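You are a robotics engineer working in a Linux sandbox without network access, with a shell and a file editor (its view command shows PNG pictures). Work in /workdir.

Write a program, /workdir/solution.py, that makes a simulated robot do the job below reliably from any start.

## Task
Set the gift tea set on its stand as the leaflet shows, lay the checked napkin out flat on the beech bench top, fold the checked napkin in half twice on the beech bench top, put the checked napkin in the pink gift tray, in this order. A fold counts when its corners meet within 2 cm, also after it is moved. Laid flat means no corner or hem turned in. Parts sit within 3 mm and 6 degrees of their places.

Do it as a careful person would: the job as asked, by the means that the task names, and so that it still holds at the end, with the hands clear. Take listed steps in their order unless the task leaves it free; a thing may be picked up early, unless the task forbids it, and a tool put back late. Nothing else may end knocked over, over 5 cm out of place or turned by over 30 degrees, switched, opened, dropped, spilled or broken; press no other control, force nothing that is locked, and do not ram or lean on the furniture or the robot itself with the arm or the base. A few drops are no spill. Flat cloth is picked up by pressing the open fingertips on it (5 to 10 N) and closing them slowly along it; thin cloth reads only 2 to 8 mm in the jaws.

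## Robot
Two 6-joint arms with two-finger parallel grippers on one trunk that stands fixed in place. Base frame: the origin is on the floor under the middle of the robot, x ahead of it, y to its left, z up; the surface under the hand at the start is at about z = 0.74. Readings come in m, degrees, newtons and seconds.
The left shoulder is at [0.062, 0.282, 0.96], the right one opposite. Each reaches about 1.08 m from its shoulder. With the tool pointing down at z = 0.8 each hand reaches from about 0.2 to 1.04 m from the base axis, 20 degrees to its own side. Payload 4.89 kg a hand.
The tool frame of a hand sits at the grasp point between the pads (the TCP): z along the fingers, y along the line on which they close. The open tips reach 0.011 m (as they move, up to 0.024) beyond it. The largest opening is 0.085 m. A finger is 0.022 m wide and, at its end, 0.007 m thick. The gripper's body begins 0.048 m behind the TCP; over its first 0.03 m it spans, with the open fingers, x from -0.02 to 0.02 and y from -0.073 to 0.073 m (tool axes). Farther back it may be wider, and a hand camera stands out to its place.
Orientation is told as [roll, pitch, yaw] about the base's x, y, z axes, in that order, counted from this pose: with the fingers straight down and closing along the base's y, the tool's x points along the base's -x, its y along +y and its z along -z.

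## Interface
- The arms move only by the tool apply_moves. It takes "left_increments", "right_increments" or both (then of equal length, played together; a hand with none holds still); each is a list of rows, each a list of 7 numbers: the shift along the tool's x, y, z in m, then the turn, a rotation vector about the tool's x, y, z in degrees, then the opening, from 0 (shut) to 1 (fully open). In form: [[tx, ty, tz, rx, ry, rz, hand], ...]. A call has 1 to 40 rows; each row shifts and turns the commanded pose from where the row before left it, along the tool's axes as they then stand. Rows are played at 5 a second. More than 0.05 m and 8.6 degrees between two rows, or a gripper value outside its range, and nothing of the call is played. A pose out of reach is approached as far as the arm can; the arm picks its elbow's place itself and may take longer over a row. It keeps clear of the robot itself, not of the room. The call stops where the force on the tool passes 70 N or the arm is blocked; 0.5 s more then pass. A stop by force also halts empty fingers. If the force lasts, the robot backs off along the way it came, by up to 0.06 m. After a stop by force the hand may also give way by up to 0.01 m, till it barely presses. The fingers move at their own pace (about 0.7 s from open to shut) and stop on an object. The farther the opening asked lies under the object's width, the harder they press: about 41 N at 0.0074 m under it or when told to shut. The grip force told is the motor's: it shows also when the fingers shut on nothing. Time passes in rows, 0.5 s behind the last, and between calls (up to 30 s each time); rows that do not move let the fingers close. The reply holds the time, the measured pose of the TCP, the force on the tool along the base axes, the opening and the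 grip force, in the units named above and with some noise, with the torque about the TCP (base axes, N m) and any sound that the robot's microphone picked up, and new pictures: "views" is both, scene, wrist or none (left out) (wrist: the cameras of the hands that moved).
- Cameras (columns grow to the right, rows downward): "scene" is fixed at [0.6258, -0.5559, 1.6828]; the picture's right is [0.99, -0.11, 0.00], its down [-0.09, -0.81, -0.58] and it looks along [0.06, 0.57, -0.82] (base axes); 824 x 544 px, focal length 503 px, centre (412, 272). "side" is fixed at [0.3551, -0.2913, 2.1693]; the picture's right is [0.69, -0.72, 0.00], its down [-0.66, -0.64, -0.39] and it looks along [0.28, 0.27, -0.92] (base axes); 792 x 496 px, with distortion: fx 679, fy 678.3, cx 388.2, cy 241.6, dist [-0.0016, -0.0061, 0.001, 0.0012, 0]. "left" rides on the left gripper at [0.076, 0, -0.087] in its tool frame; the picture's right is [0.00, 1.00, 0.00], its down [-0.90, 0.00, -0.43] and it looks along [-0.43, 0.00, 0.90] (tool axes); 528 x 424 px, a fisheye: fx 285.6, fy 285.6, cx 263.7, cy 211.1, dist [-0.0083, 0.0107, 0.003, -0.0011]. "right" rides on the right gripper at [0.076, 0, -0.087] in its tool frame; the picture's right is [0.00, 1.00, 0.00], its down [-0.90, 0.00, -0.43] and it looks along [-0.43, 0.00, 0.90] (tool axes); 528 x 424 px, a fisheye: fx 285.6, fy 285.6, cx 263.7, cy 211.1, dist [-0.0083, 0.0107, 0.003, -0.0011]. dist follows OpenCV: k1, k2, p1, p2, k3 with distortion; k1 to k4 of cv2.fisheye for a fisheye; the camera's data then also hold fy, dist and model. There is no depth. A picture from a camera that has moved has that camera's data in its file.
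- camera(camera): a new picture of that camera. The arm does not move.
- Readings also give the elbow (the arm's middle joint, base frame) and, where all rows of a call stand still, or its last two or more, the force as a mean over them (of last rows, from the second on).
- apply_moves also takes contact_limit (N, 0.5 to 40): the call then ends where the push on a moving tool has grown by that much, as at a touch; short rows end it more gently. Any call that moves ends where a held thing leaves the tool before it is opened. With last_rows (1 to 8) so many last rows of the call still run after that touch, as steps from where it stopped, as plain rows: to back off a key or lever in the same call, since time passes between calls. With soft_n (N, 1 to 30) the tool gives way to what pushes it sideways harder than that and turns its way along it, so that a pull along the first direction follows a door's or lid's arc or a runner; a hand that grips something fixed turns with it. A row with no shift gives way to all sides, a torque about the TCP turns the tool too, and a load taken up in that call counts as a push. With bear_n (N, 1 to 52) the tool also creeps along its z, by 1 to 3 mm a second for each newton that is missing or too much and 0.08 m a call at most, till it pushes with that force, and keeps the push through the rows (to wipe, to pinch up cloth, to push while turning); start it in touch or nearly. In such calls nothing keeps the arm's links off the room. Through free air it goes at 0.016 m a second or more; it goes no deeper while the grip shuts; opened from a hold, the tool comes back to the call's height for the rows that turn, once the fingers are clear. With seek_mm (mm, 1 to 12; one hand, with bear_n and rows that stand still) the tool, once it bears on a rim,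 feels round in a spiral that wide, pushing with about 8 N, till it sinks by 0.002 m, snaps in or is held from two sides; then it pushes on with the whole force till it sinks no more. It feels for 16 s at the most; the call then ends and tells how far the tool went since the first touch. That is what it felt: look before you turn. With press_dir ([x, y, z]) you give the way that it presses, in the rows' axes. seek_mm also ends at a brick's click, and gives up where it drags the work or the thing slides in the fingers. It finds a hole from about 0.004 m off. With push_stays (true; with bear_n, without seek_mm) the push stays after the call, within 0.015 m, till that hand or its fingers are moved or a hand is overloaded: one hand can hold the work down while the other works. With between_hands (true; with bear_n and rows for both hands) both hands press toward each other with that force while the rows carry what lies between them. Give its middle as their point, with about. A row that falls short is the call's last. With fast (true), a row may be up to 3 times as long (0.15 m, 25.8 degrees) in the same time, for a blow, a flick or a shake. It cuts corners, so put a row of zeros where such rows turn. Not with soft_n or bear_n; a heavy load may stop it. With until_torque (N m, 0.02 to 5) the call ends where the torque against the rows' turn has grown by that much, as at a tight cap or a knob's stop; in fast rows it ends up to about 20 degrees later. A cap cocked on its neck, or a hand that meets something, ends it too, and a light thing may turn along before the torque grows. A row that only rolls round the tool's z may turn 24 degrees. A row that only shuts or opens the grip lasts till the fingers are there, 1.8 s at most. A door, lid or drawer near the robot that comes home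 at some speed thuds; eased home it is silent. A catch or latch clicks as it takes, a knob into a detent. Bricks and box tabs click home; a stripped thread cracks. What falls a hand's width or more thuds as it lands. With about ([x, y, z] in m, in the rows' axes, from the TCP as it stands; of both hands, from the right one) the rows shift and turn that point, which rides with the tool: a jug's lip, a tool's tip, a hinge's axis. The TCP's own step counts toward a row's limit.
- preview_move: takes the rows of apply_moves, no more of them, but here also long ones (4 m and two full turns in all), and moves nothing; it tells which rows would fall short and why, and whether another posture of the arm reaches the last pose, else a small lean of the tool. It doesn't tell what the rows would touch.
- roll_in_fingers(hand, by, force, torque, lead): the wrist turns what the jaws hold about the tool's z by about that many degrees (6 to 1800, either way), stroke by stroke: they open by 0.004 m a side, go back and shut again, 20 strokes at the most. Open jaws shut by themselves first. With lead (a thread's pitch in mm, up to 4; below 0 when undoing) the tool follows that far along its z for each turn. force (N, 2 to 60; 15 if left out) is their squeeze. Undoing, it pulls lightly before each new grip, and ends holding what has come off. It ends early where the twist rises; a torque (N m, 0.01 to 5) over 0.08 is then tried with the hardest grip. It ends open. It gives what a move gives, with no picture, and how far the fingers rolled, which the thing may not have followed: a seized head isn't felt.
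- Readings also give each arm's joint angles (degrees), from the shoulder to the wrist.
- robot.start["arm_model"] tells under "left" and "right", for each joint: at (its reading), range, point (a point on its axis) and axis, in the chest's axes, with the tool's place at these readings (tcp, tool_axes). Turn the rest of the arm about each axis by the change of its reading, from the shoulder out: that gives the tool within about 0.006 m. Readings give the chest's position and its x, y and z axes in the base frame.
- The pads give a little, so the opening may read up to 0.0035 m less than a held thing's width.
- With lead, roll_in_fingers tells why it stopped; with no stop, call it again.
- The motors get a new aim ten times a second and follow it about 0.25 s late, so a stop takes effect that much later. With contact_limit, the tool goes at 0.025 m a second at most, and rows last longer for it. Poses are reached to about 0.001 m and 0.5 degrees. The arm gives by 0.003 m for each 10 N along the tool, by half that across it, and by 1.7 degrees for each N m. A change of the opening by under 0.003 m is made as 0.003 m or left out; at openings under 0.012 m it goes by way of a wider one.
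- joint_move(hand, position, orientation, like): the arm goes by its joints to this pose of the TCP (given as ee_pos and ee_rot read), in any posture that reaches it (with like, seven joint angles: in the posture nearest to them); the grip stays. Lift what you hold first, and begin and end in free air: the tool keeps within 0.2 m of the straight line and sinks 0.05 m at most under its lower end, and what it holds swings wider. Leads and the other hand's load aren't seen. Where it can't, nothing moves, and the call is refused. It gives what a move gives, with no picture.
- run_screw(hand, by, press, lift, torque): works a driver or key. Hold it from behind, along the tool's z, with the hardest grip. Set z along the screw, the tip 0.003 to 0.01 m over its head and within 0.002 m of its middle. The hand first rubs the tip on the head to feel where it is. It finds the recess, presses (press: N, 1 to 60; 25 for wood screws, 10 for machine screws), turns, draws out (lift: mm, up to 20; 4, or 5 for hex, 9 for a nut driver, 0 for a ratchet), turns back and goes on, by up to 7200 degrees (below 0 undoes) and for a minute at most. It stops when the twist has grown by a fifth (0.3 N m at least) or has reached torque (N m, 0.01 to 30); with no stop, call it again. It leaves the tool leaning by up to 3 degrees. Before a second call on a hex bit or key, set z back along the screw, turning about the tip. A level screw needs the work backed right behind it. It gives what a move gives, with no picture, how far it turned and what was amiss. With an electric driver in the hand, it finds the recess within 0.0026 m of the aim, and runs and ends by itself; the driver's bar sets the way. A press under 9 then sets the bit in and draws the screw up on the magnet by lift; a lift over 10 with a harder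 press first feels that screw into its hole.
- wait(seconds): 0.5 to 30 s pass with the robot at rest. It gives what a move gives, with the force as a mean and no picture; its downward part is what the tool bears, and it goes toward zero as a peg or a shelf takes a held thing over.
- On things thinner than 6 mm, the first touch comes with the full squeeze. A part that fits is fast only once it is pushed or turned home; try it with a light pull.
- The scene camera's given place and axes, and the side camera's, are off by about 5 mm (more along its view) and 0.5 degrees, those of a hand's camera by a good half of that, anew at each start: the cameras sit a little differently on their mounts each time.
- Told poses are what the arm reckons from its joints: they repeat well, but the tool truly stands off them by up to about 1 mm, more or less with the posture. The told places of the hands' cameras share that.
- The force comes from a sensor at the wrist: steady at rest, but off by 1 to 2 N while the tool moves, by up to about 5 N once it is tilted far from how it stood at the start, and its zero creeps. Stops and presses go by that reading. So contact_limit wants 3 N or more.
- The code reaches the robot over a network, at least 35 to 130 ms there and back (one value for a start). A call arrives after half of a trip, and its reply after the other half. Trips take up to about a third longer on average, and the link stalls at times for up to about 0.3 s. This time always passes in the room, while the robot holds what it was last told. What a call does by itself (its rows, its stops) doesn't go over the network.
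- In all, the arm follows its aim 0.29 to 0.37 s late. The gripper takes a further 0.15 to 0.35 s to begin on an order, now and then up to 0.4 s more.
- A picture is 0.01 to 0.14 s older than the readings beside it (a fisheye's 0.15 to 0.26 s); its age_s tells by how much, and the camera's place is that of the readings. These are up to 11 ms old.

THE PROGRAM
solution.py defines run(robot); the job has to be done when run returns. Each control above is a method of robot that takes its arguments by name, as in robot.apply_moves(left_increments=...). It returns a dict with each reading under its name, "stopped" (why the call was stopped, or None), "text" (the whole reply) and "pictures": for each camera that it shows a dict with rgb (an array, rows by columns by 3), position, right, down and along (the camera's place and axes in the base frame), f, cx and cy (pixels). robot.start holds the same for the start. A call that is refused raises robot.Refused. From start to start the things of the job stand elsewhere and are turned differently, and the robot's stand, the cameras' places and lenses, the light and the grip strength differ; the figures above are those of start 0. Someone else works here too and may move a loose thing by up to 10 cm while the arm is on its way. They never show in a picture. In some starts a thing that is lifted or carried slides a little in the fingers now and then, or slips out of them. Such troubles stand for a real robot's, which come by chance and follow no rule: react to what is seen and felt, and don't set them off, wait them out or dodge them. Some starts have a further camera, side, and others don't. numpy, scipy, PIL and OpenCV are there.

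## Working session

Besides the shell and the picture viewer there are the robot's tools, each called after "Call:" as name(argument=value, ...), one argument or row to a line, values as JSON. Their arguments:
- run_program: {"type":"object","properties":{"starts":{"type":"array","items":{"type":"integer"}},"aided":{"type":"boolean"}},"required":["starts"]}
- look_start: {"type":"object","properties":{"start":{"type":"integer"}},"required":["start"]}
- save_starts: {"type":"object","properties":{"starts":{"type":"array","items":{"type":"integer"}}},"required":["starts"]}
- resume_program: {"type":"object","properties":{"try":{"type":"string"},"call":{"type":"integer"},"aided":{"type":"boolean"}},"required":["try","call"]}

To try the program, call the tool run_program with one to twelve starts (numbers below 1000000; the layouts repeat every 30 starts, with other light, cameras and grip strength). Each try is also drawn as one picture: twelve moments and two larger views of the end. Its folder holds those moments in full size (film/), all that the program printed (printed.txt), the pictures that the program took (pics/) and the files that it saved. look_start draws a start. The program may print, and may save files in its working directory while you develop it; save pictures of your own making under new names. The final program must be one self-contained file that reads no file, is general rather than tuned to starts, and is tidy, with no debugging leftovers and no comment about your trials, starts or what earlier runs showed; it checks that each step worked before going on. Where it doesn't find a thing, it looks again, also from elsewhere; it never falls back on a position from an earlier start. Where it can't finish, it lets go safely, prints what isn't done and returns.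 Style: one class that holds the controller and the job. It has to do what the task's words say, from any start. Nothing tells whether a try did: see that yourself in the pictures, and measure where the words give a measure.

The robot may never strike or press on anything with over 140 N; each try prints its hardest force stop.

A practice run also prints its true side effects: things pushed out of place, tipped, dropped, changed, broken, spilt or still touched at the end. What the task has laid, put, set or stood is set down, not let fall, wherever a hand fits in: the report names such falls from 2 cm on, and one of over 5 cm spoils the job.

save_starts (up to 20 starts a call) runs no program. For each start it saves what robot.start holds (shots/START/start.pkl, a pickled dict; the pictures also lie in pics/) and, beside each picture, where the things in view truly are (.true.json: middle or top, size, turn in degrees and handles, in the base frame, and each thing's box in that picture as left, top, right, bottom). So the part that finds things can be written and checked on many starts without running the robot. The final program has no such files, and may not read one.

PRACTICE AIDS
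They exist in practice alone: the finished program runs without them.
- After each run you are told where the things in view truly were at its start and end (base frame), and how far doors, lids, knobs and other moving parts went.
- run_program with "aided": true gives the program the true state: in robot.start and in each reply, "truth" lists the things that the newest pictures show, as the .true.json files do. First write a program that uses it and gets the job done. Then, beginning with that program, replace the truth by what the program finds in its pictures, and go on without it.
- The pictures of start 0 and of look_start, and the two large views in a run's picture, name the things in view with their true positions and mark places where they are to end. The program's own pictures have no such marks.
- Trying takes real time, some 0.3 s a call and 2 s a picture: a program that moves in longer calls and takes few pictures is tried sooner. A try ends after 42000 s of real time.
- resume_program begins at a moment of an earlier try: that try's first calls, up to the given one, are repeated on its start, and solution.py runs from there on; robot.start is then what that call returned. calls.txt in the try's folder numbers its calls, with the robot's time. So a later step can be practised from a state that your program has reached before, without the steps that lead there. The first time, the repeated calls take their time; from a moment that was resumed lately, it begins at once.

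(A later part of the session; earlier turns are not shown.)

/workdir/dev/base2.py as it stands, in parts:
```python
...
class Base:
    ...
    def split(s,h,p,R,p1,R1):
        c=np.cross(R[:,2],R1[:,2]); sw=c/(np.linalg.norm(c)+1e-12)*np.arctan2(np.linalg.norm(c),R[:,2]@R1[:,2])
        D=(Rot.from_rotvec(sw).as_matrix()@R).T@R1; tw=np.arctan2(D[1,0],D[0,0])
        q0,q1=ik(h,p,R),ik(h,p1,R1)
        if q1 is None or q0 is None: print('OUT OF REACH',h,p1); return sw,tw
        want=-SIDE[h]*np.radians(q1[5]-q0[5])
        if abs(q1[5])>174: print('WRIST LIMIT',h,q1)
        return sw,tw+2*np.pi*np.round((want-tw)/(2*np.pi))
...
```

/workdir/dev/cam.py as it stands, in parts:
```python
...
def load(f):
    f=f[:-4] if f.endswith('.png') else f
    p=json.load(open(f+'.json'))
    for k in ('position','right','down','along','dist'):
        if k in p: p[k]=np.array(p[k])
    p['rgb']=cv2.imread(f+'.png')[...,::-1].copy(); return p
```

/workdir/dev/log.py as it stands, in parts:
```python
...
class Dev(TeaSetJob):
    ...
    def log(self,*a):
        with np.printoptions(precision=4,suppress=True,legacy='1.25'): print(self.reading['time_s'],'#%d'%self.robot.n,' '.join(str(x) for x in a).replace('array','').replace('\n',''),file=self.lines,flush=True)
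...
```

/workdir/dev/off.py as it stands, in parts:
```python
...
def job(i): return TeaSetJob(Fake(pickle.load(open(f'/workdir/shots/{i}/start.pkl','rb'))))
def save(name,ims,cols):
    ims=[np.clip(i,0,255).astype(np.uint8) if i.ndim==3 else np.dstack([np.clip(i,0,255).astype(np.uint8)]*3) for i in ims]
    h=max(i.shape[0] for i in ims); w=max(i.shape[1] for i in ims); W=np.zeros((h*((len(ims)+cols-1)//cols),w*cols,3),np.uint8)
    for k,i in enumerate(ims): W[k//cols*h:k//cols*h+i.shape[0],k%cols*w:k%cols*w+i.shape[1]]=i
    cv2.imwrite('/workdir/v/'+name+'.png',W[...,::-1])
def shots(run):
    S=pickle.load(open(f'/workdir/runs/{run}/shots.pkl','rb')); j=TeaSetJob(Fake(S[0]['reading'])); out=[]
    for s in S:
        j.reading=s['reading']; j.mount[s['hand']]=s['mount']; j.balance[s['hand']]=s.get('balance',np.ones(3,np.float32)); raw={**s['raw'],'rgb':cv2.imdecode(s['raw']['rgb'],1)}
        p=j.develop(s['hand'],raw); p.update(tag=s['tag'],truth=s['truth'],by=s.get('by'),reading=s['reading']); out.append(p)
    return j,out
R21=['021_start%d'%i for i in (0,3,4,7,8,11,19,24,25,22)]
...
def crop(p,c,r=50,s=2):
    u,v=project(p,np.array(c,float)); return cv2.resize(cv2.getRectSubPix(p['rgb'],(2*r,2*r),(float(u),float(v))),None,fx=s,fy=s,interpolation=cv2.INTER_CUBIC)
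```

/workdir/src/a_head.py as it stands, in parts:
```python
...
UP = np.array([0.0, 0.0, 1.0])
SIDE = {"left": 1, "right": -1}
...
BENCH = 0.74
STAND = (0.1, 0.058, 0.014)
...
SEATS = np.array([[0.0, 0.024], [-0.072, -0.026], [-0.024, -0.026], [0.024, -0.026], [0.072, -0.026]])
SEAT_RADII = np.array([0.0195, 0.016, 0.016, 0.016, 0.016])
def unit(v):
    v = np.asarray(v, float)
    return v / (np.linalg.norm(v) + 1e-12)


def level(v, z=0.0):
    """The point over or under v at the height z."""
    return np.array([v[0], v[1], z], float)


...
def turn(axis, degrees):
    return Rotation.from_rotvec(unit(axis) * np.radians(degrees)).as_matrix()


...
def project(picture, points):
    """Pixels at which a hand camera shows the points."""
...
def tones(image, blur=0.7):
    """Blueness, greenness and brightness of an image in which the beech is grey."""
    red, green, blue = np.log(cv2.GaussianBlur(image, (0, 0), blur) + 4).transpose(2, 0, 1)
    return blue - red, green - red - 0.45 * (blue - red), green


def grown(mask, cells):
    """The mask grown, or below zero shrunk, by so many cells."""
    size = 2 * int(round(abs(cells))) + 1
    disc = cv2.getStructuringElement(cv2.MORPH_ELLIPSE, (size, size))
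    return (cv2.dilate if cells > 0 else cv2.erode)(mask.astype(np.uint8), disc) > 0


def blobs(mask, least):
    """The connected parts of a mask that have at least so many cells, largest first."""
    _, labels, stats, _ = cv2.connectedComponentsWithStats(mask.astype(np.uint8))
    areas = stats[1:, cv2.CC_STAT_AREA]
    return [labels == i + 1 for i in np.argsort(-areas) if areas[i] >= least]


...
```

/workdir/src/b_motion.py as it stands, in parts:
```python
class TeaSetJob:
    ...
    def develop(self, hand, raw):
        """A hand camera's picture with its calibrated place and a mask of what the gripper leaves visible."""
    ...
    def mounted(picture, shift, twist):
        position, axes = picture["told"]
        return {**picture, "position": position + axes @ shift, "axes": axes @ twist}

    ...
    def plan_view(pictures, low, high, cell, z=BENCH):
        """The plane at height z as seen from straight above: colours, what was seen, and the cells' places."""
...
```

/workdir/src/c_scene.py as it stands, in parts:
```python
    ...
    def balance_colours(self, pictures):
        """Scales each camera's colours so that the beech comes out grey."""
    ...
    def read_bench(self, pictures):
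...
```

View /workdir/v/peek.png

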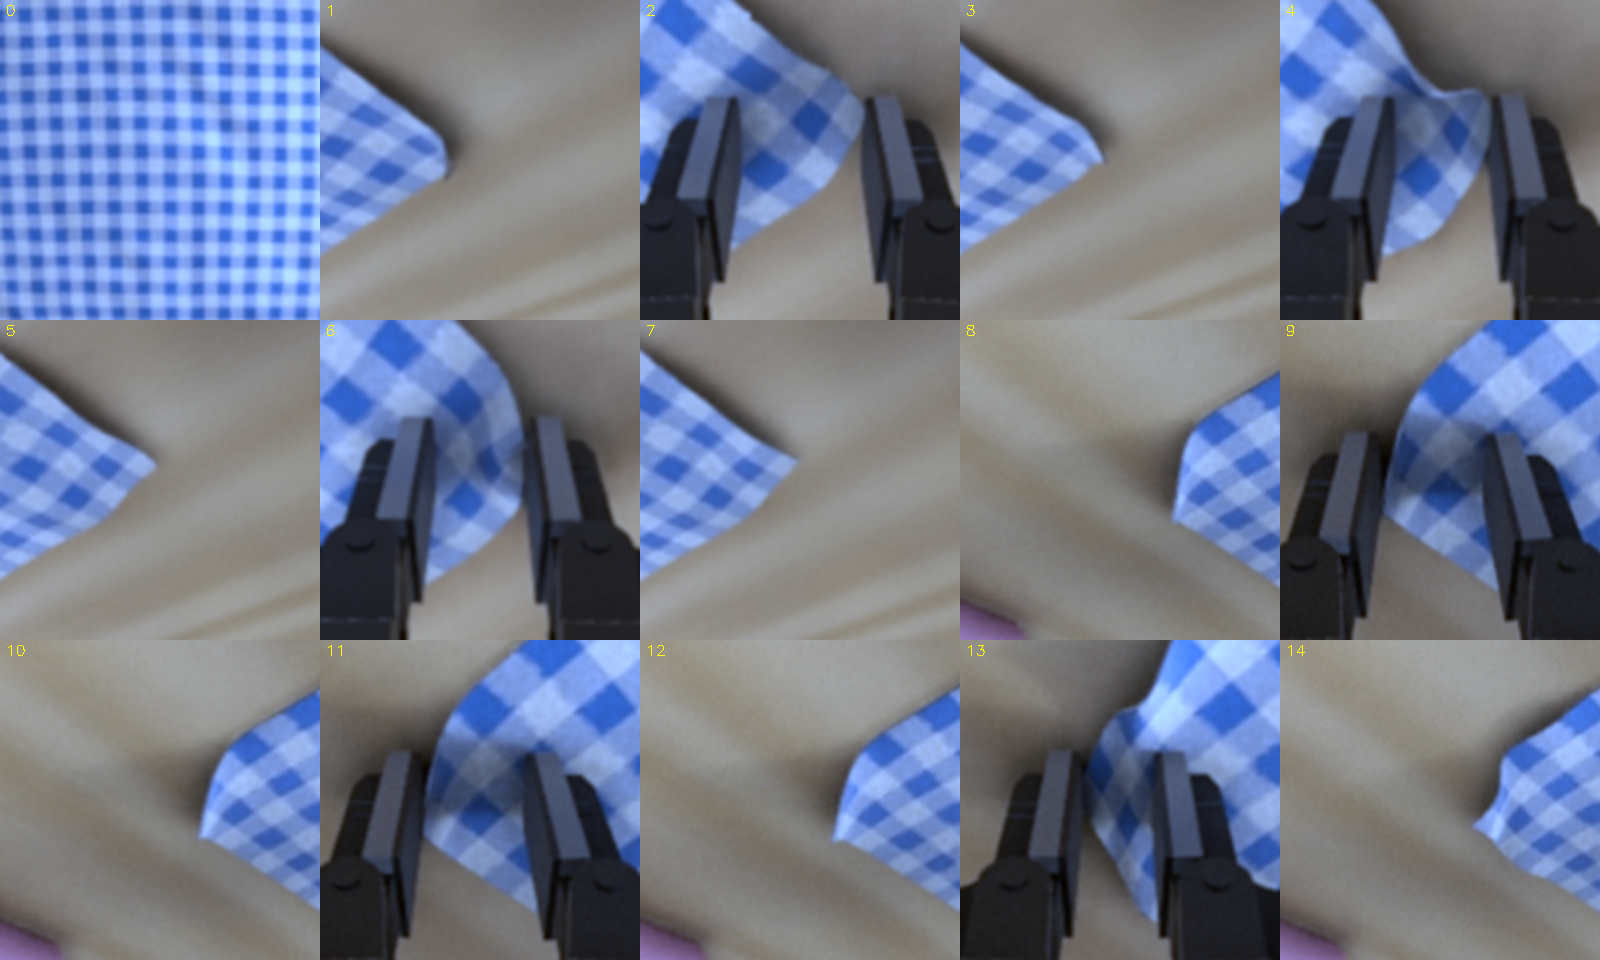

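```bash
cd /workdir && cat > dev/t_cal.py <<'EOF'
exec(open('dev/off.py').read())
import time
def calibrate(j,pics,centre,yaw):
    x,y=np.mgrid[-0.094:0.094:0.001,-0.052:0.052:0.001]
    pts=level(centre,BENCH+STAND[2])+np.stack([x,y,0*x],-1)@turn(UP,yaw).T
    def views(v,blur):
        out=[]
        for p,img in zip(pics,imgs):
            q=j.mounted(p,v[:3]*0.001,Rotation.from_rotvec(v[3:],degrees=True).as_matrix())
            u,w=project(q,pts).astype(np.float32).transpose(2,0,1)
            out.append((map_coordinates(img,[w,u],order=1)))
        return out
    from scipy.ndimage import map_coordinates
    v=np.zeros(6)
    ok=np.all([cv2.remap(grown(p['seen'],-12).astype(np.uint8),*project(p,pts).astype(np.float32).transpose(2,0,1),cv2.INTER_NEAREST) for p in pics],0)>0
    for blur in (4,1.2):
        imgs=[tones(p['rgb'],blur)[2] for p in pics]
        def res(v):
            V=[a-cv2.GaussianBlur(a,(0,0),10) for a in views(v,blur)]; m=np.mean(V,0)
            return np.r_[np.concatenate([(a-m)[ok] for a in V]),v[:3]/3*0.3,v[3:]/0.3*0.3]
        r=least_squares(res,v,diff_step=None,x_scale=[1,1,1,.2,.2,.2],max_nfev=15,jac='2-point',method='trf',loss='soft_l1',f_scale=0.1) if 0 else None
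        for it in range(5):
            r0=res(v); J=np.array([(res(v+d)-r0)/d.max() for d in np.diag([.2,.2,.2,.05,.05,.05])]).T
            v=v-np.linalg.lstsq(J,r0,rcond=None)[0]
    return v,np.std(r0),views(v,1),ok.mean()
ims=[];out={}
for run in R21:
    j,P=shots(run); j.balance_colours(P[:4]); j.read_bench(P[:4])
    j,P2=j,[p for p in P if p['tag']=='stand']
    t=time.time(); v,s,V,ok=calibrate(j,P2,*j.stand)
    q=j.mounted(P2[0],v[:3]*0.001,Rotation.from_rotvec(v[3:],degrees=True).as_matrix()); tp,A=q['tool']
    f=tp+np.array([[0.011,0.0425,0.0109],[0.011,-0.0425,0.0109]])@A.T
    print(run,v.round(2),round(s,3),round(ok,2),round(time.time()-t,1),project(q,f).round(1).ravel(),project(P2[0],f).round(1).ravel())
    out[run]=v
    for k in f: ims.append(crop(q,k,20,4))
    ims.append(np.exp(np.mean(V,0)).T*1.2)
pickle.dump(out,open('v/cal.pkl','wb'))
for im in ims:
    if im.ndim==3: cv2.circle(im,(80,80),2,(255,0,0))
save('cal',ims,9)
EOF
python3 dev/t_cal.py; python3 - <<'EOF'
import sys; sys.path.insert(0,'/workdir')
import json,glob
print({json.dumps([t.get('top') for t in (lambda d: d if isinstance(d,list) else d.get('things'))(json.load(open(f))) if t['name']=='beech bench top'][0][2]) for f in glob.glob('/workdir/shots/*/pics/*scene.true.json')})
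EOF
```

```text
021_start0 [ 1.7   5.18 -0.66  0.56 -0.29  0.16] 0.035 1.0 0.4 [359.5 239.4 159.6 239.3] [361.8 249.1 161.5 248.7]
021_start3 [ 2.82  6.23 -0.52  0.7  -0.05 -0.21] 0.041 1.0 0.4 [355.9 239.1 155.1 237.9] [361.9 250.  161.  249.8]
021_start4 [ 0.79  4.74  0.96  0.55 -0.26  0.01] 0.047 1.0 0.4 [362.1 246.4 159.9 246.3] [361.4 254.6 161.4 254.5]
021_start7 [ 4.66  1.19  1.17  0.18  0.07 -0.02] 0.046 1.0 0.4 [356.8 248.4 154.4 248.1] [366.4 249.6 166.  250. ]
021_start8 [ 0.51 -0.17  3.17  0.75 -0.12 -0.16] 0.043 1.0 0.4 [362.3 257.2 157.5 256. ] [360.4 251.9 160.8 251.4]
021_start11 [ 0.    5.44  0.81  0.77 -0.34  0.08] 0.042 1.0 0.4 [367.5 244.4 165.8 244.6] [364.7 253.4 165.1 253.3]
021_start19 [-2.82  6.22 -1.64  0.74 -0.05 -0.14] 0.039 1.0 0.4 [369.  242.1 171.5 241.8] [363.7 253.2 164.4 253.2]
021_start24 [-0.33 10.87 -9.43  0.47  0.25 -0.15] 0.045 1.0 0.4 [359.3 228.2 172.  227.8] [366.5 252.2 166.4 252.4]
021_start25 [ 0.83  3.69  0.57  0.5  -0.12  0.1 ] 0.045 0.99 0.4 [366.8 244.2 164.7 244.4] [367.2 250.4 166.6 250.4]
021_start22 [ 2.35  3.1   0.64  0.79  0.03 -0.06] 0.034 0.99 0.4 [357.5 248.7 156.2 247.8] [362.1 251.7 162.2 251.3]
{'0.74'}
```

View /workdir/v/cal.png

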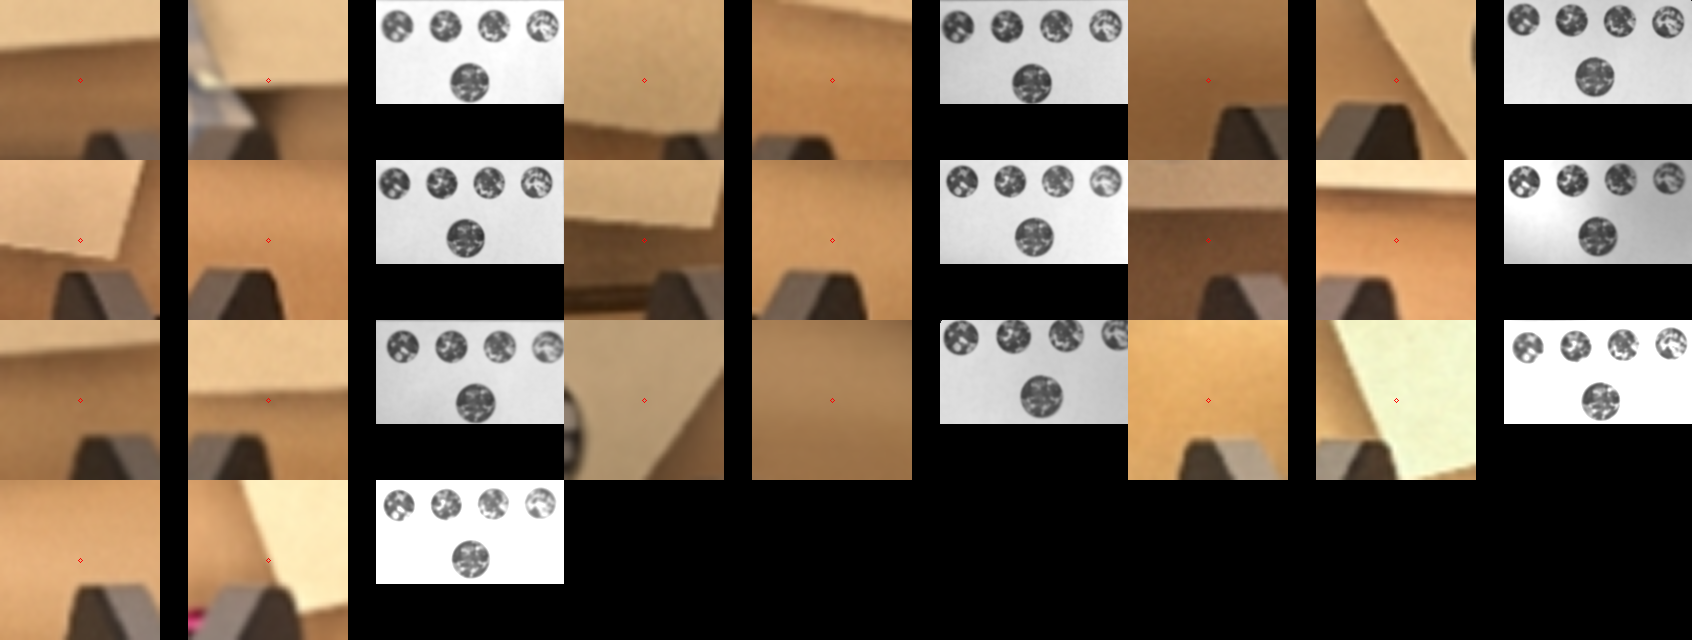

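```bash
cd /workdir && ls shots | wc -l && cat > dev/t_fing.py <<'EOF'
exec(open('dev/off.py').read())
from scipy.ndimage import map_coordinates
def offsets(p,geo):
    a,t,z,hx=geo
    tp,A=p['tool']; img=np.log(cv2.GaussianBlur(p['rgb'],(0,0),0.8)+4)
    out=[];pts=[];lines=[]
    for s in (1,-1):
        K=np.array([[-hx,a,z],[hx,a,z],[hx,a+t,z],[hx,a+t+0.0008,z-0.015]])*[1,s,1]
        px=project(p,tp+K@A.T)
        e=[];n=[]
        for u,v in zip(px,px[1:]):
            f=np.linspace(0.15,0.85,12)[:,None]; e.append(u+f*(v-u)); d=unit(v-u); n.append(np.tile(s*np.array([d[1],-d[0]]),(12,1)))
        e=np.vstack(e);n=np.vstack(n); best=np.zeros(2)
        B=img[...,0]
        for step,R in ((1,24),(0.1,12)):
            g=best+np.mgrid[-R:R+1,-R:R+1].reshape(2,-1).T*step
            sc=np.minimum(*(0,)*1,0) if 0 else None
            d=map_coordinates(B,(g[:,None]+e+n)[...,::-1].transpose(2,0,1),order=1)-map_coordinates(B,(g[:,None]+e-n)[...,::-1].transpose(2,0,1),order=1)
            sc=np.sqrt(np.maximum(d.reshape(len(g),3,12).mean(2),0)).sum(1)
            best=g[sc.argmax()]
        out.append(best); pts.append(tp+A@K[1]); lines.append(px+best)
    return np.array(out),np.array(pts),lines,sc.max()
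geo=(0.0426,0.007,0.0109,0.011)
ims=[];V=[]
for d in sorted(glob.glob('shots/*/start.pkl')):
    j=job(d.split('/')[1])
    for hand in SIDE:
        p=j.develop(hand,j.reading['pictures'][hand])
        o,pts,lines,sc=offsets(p,geo)
        want=project(p,pts)+o
        r=least_squares(lambda v:(project(j.mounted(p,v[:3]/1000,turn(UP,v[3])),pts)-want).ravel(),np.zeros(4))
        V.append(np.r_[r.x,sc])
        if len(ims)<16:
            for l in lines:
                c=l[1]; im=cv2.resize(cv2.getRectSubPix(p['rgb'],(70,70),(float(c[0]),float(c[1]+15))),None,fx=4,fy=4,interpolation=cv2.INTER_CUBIC); im=np.ascontiguousarray(np.clip(im*1.5,0,255).astype(np.uint8))
                cv2.polylines(im,[((l-c-[0,15]+35)*4-0.5).round().astype(np.int32)],False,(255,0,0)); ims.append(im)
V=np.array(V); np.set_printoptions(precision=2,suppress=True,linewidth=150)
print(len(V),V.mean(0),V.std(0),V.min(0),V.max(0)); print(V[0::2].mean(0),V[1::2].mean(0))
save('cal',ims[:12],6)
EOF
python3 dev/t_fing.py
```

```text
40
80 [-0.74 -1.55  3.38 -0.97  1.69] [3.25 2.13 5.11 2.49 0.16] [-6.49 -6.57 -6.25 -5.74  1.4 ] [ 9.33  2.86 17.45  8.48  2.01]
[-1.02 -1.75  4.51 -1.74  1.63] [-0.46 -1.34  2.25 -0.2   1.75]
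```

View /workdir/v/cal.png

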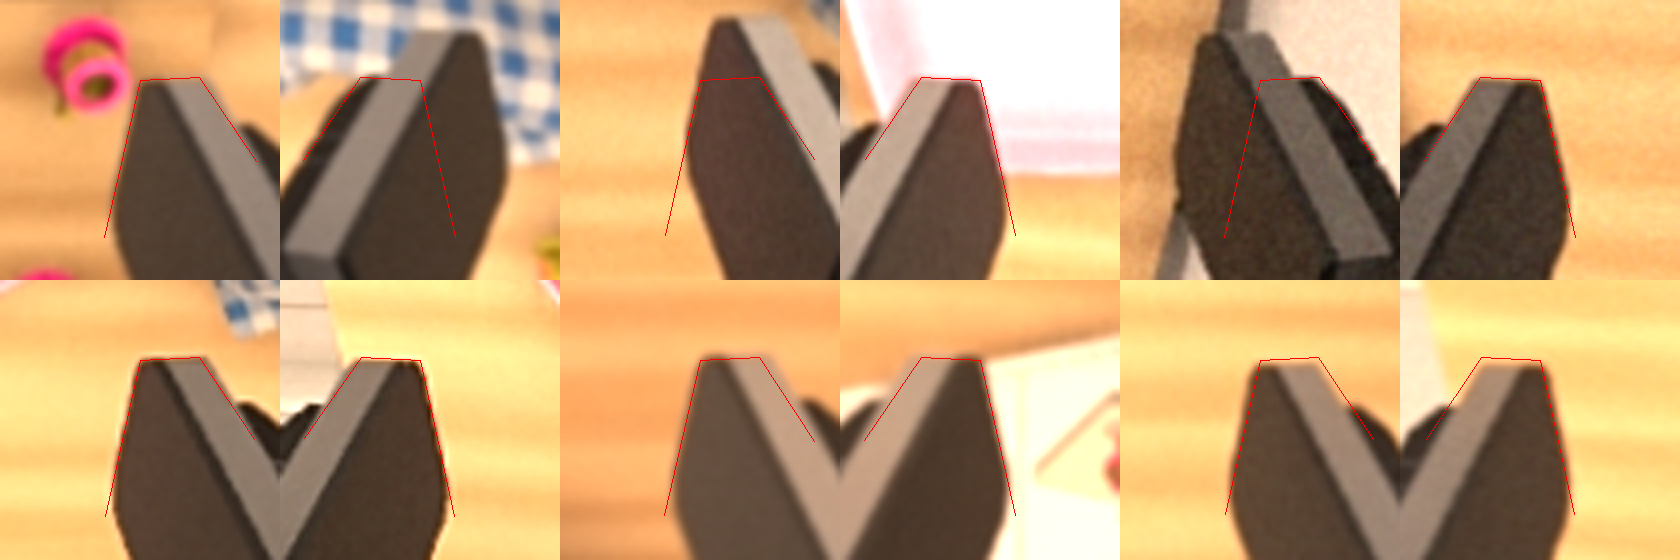

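```bash
cd /workdir && cat > dev/t_fing.py <<'EOF'
exec(open('dev/off.py').read())
from scipy.ndimage import map_coordinates
from scipy.optimize import minimize
a,z=0.0426,0.0109
E=np.array([[[0.011,a,z-0.032],[0.011,a,z-0.009]],[[0.0075,a+0.0005,z],[0.0075,a+0.005,z]],[[-0.006,a,z],[0.005,a,z]]])
def calib(j,pics):
    p=pics[0]; tp,A=p['tool']
    shade=np.mean([np.log(cv2.GaussianBlur(q['rgb'][...,:2].mean(2),(0,0),0.8)+4) for q in pics],0)
    f=np.linspace(0,1,12)[:,None,None]
    pts=np.stack([(E[:,0]+f*(E[:,1]-E[:,0]))*[1,s,1] for s in (1,-1)])
    W=tp+pts@A.T
    px=project(p,W); d=px[:,-1]-px[:,0]; d/=np.linalg.norm(d,axis=-1,keepdims=True)
    n=(d[...,::-1]*[1,-1]*np.array([[-1,1,1],[1,-1,-1]])[...,None])[:,None]
    def cost(v):
        px=project(j.mounted(p,np.array(v)/1000,np.eye(3)),W)
        c=map_coordinates(shade,(px+n).T[::-1],order=1)-map_coordinates(shade,(px-n).T[::-1],order=1)
        return -np.sqrt(np.maximum(c.mean(1),0)).sum()
    g=min(itertools.product(np.arange(-9,9.1,1),np.arange(-9,9.1,1),np.arange(-8,8.1,2)),key=cost)
    r=minimize(cost,g,method='Nelder-Mead',options=dict(initial_simplex=g+np.vstack([np.zeros(3),0.7*np.eye(3)]),xatol=0.02))
    return r.x,r.fun,project(j.mounted(p,r.x/1000,np.eye(3)),W)
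if __name__=='__main__':
  ims=[];V=[]
  for d in sorted(glob.glob('shots/*/start.pkl')):
    j=job(d.split('/')[1])
    for hand in SIDE:
        p=j.develop(hand,j.reading['pictures'][hand])
        v,sc,px=calib(j,[p]); V.append(np.r_[v,sc])
        if len(ims)<16:
            for l in px:
                c=l[0,1]; im=cv2.resize(cv2.getRectSubPix(p['rgb'],(70,70),(float(c[0]),float(c[1]+20))),None,fx=4,fy=4,interpolation=cv2.INTER_CUBIC); im=np.ascontiguousarray(np.clip(im*1.5,0,255).astype(np.uint8))
                for k in range(3): cv2.polylines(im,[((l[:,k]-c-[0,20]+35)*4-0.5).round().astype(np.int32)],False,(255,0,0))
                ims.append(im)
  V=np.array(V); np.set_printoptions(precision=2,suppress=True,linewidth=150)
  print(len(V),V.mean(0),V.std(0),V.min(0),V.max(0)); print(V[0::2].mean(0),V[1::2].mean(0))
  save('cal',ims[:12],6)
  for run in R21:
    j,P=shots(run); L=[p for p in P if p['hand']=='left']
    print(run,*[calib(j,q)[0] for q in (L[:2],L[2:5],L[5:6],L[9:10])])
EOF
time python3 dev/t_fing.py
```

```text
80 [ 0.27  2.    1.49 -4.38] [2.06 1.92 3.48 0.22] [-5.19 -3.   -6.47 -4.95] [ 5.22  5.87  9.57 -3.66]
[ 0.55  2.32  1.48 -4.3 ] [-0.01  1.67  1.51 -4.46]
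021_start0 [0.43 1.85 2.27] [0.26 1.82 2.54] [0.62 2.26 2.16] [0.14 3.19 2.79]
021_start3 [1.31 2.68 6.08] [1.38 2.69 5.91] [1.32 2.86 5.46] [1.25 3.82 7.  ]
021_start4 [-1.44  3.98  3.88] [-1.32  4.14  3.73] [-1.15  4.16  3.97] [0.04 4.27 4.79]
021_start7 [ 5.36  0.15 -0.4 ] [ 5.66  0.21 -0.16] [ 5.38  0.68 -0.35] [ 4.79  0.48 -0.56]
021_start8 [-1.51 -1.78  4.21] [-1.87 -2.12  4.44] [-1.46 -1.59  4.  ] [-0.81 -1.06  5.24]
021_start11 [-0.06  2.96  4.22] [-0.46  3.23  4.29] [-0.07  3.37  4.46] [0.23 2.78 4.38]
021_start19 [-2.4   4.09  1.38] [-2.48  4.02  1.8 ] [-2.46  4.13  1.49] [-1.91  3.84  2.23]
021_start24 [1.34 5.53 9.68] [1.17 5.55 9.69] [1.3  5.53 9.65] [0.94 5.36 9.28]
021_start25 [2.05 1.26 1.14] [2.07 1.27 0.98] [2.1  1.65 1.29] [1.42 1.17 0.29]
021_start22 [ 1.18  1.2  -1.1 ] [ 1.28  1.29 -0.95] [ 1.11  1.27 -1.01] [ 1.25  1.79 -0.26]
real	0m22.918s
user	0m22.500s
sys	0m0.586s
```

View /workdir/v/cal.png

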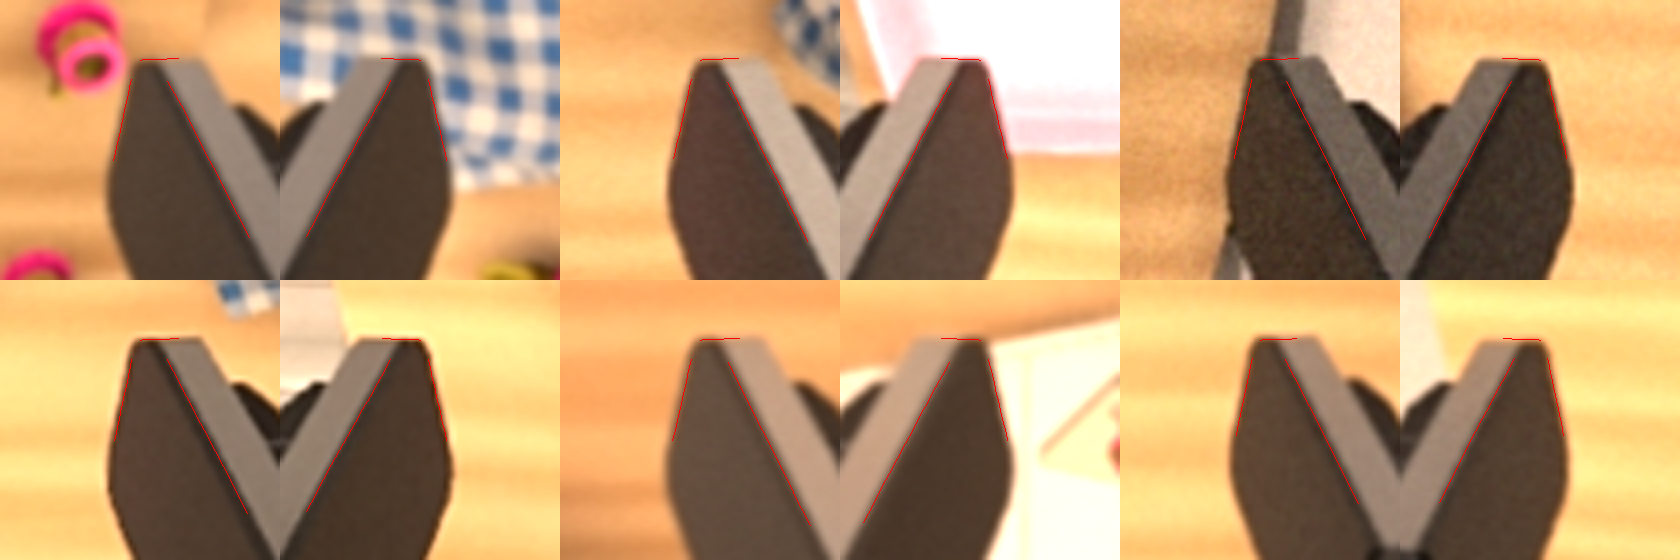

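```bash
cd /workdir && sed -i 's/\[\[0.0075,a+0.0005,z\],\[0.0075,a+0.005,z\]\]/[[0.0105,a+0.001,z],[0.0105,a+0.005,z]]/' dev/t_fing.py && python3 dev/t_fing.py | head -2 && cat > dev/t_seat.py <<'EOF'
src=open('dev/t_fing.py').read().split("if __name__")[0]; exec(src)
np.set_printoptions(precision=2,suppress=True,linewidth=170)
from scipy.ndimage import map_coordinates
def seats(j,p,st,z):
    out=[]
    for (u,v),r in zip(SEATS,SEAT_RADII):
        c=level(st[0],z)+turn(UP,st[1])@[u,v,0]
        img,seen,pl=j.plan_view([p],c-0.027,c+0.027,0.0004,z)
        g=tones(img,1)[2]; ring=np.abs(np.linalg.norm(pl-c,axis=-1)-0.024)<0.002
        m=g<np.percentile(g[ring],60)-0.3
        b=blobs(grown(grown(m,4),-4),500)
        if not b or not seen.all(): out.append([np.nan]*3); continue
        h=cv2.convexHull(pl[b[0]][:,:2].astype(np.float32)*1000)[:,0]
        M=cv2.moments(h); out.append([M['m10']/M['m00'],M['m01']/M['m00'],np.sqrt(M['m00']/np.pi)])
    return np.array(out)
LL=[];ims=[]
for run in R21:
    j,P=shots(run); L=[p for p in P if p['hand']=='left']; v=calib(j,L[:5])[0]-BIAS if 0 else calib(j,L[:5])[0]-np.array(eval(sys.argv[1]))
    j.balance_colours(P[:4]); j.read_bench(P[:4]); S=[p for p in P if p['tag']=='stand']
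    t=S[0]['truth']['tea set stand'][0]; st=(np.array(t['centre']),t['yaw'])
    for name,vv in (('cal',v),):
        R=np.array([seats(j,j.mounted(p,vv/1000,np.eye(3)),st,0.754) for p in S])
        loc=(R[...,:2]-st[0][:2]*1000)@turn(UP,st[1])[:2,:2]
        print(run,v,'dev',(np.nanmean(loc-np.nanmean(loc,0),1)).ravel(),'span',np.nanmean(loc[:,4,0]-loc[:,1,0]).round(2)); LL.append(np.c_[np.nanmean(loc,0),np.nanmean(R[...,2],0)])
    if len(ims)<4:
        ims+=[j.plan_view([j.mounted(p,v/1000,np.eye(3))],st[0]-0.11,st[0]+0.11,0.0005,0.754)[0] for p in S[:2]]
print(np.nanmedian(LL,0),np.nanstd(LL,0))
save('cal',ims,4)
EOF
python3 dev/t_seat.py "[0,0.5,1.0]"
```

```text
80 [ 0.34  1.19  0.81 -3.24] [2.04 2.35 3.29 0.2 ] [-5.25 -4.63 -6.65 -3.7 ] [ 4.88  6.08  7.76 -2.73]
[ 0.61  1.59  0.85 -3.2 ] [ 0.06  0.8   0.77 -3.27]
021_start0 [0.4  2.36 0.73] dev [ 0.51 -0.32  0.08  0.22 -0.59  0.09] span 144.16
021_start3 [1.29 2.97 4.55] dev [ 1.67  0.35 -0.51  0.4  -1.17 -0.76] span 144.35
021_start4 [-1.51  0.51  0.87] dev [-1.49  1.72  1.01  0.05  0.19 -1.43] span 143.74
021_start7 [ 5.54 -3.43 -3.54] dev [-2.33 -4.18  2.02  0.54  0.32  3.64] span 143.94
021_start8 [-1.52 -5.35  1.18] dev [ 2.72 -1.12 -1.19 -0.56 -1.53  1.67] span 144.14
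021_start11 [-0.08  2.88  2.96] dev [ 0.11 -1.63  0.36  0.51 -0.47  1.12] span 143.69
021_start19 [-2.36  3.76  0.47] dev [-1.42  0.68  0.49  0.44  0.93 -1.12] span 144.32
021_start24 [1.33 5.27 8.6 ] dev [ 0.8  -0.65  0.03  0.4  -0.67  0.12] span 144.36
021_start25 [ 2.03  1.28 -0.14] dev [-1.02  1.06  0.21 -0.71  0.8  -0.35] span 143.81
021_start22 [ 1.16  1.13 -2.32] dev [ 0.74  1.4   0.32 -0.52 -1.05 -0.88] span 143.91
[[  0.17  24.51  19.35]
 [-71.95 -31.88  15.7 ]
 [-24.01 -31.56  15.73]
 [ 23.83 -31.51  15.73]
 [ 71.85 -31.73  15.69]] [[1.97 1.   0.07]
 [2.16 1.28 0.07]
 [2.   1.06 0.07]
 [1.95 0.93 0.07]
 [1.97 0.91 0.08]]
```

View /workdir/v/cal.png

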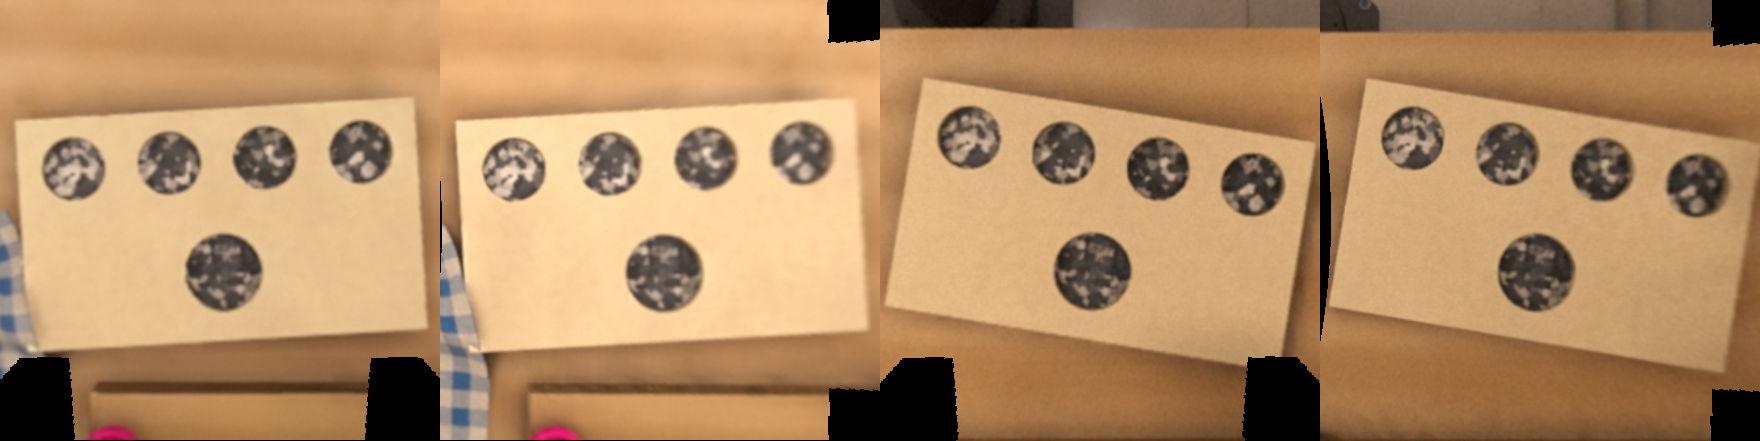

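```bash
cd /workdir && sed -i 's/\[\[0.0105,a+0.001,z\],\[0.0105,a+0.005,z\]\]/[[0.0075,a+0.0005,z],[0.0075,a+0.005,z]]/' dev/t_fing.py && python3 - <<'EOF'
s=open('/workdir/dev/t_seat.py').read()
s=s.replace("'span',np.nanmean(loc[:,4,0]-loc[:,1,0]).round(2))","'span',np.nanmean(loc[:,4,0]-loc[:,1,0]).round(2),'world err',turn(UP,st[1])[:2,:2]@(np.nanmean(loc,(0,1))-[0,-20.5]),[round(np.degrees(np.arctan2(*p['tool'][1][1::-1,0]))) for p in S], 'cam',np.nanmean([ (R[k,:,:2]-np.nanmean(R[...,:2],0))@np.array([unit(level(p['tool'][1][:,0]))[:2],p['tool'][1][:2,1]]).T for k,p in enumerate(S)],(0,1)))")
open('/workdir/dev/t_seat.py','w').write(s)
EOF
python3 dev/t_seat.py "[0,2.0,1.5]"
```

```text
021_start0 [ 0.4  -0.13  0.91] dev [-1.17 -2.49  1.24  0.33 -0.07  2.16] span 143.12 world err [ 1.84 -0.49] [180, -90, -45] cam [ 1.72 -0.37]
021_start3 [1.32 0.66 4.55] dev [ 0.6  -2.02  0.53  0.77 -1.13  1.24] span 143.5 world err [1.41 0.05] [180, -90, -45] cam [ 1.04 -0.85]
021_start4 [-1.44  1.97  2.44] dev [-1.26 -0.17  0.38  0.33  0.63 -0.19] span 143.44 world err [-4.73  5.38] [180, 90, 45] cam [-0.02 -0.66]
021_start7 [ 5.36 -1.87 -1.88] dev [-1.32 -2.31  1.17  0.29  0.15  2.02] span 143.41 world err [ 0.36 -2.19] [-180, -90, -45] cam [1.66 0.16]
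021_start8 [-1.53 -3.84  2.85] dev [ 1.46  0.47 -0.35 -0.62 -1.11  0.15] span 143.58 world err [-0.28  1.77] [180, 90, 45] cam [ 0.35 -0.89]
021_start11 [-0.07  0.95  2.69] dev [ 1.32  0.15 -0.58  0.39 -0.75 -0.54] span 143.16 world err [-1.46 -0.69] [-180, -90, -45] cam [0.53 0.63]
021_start19 [-2.36  2.07  0.06] dev [-0.4  -1.03 -0.32  0.64  0.73  0.39] span 143.97 world err [-0.01 -1.07] [180, 90, 45] cam [0.4  0.59]
021_start24 [1.34 3.52 8.19] dev [ 0.84  1.32 -0.6   0.04 -0.07 -1.1 ] span 143.77 world err [-3.71 -6.66] [180, -90, -45] cam [0.75 0.47]
021_start25 [ 2.03 -0.73 -0.35] dev [-2.77 -0.44  1.19 -0.8   1.58  1.24] span 143.26 world err [-0.82 -2.91] [180, -90, -45] cam [1.51 0.89]
021_start22 [ 1.2  -0.82 -2.48] dev [ 1.45 -0.75 -0.55 -0.09 -0.9   0.84] span 143.29 world err [-0.9   1.71] [-180, 90, 45] cam [ 0.69 -0.72]
[[  0.31  24.51  19.27]
 [-71.56 -31.34  15.65]
 [-23.68 -31.32  15.68]
 [ 23.96 -31.41  15.67]
 [ 71.75 -31.59  15.62]] [[1.67 1.07 0.09]
 [1.8  1.37 0.09]
 [1.72 1.16 0.09]
 [1.67 1.03 0.07]
 [1.75 1.11 0.08]]
```

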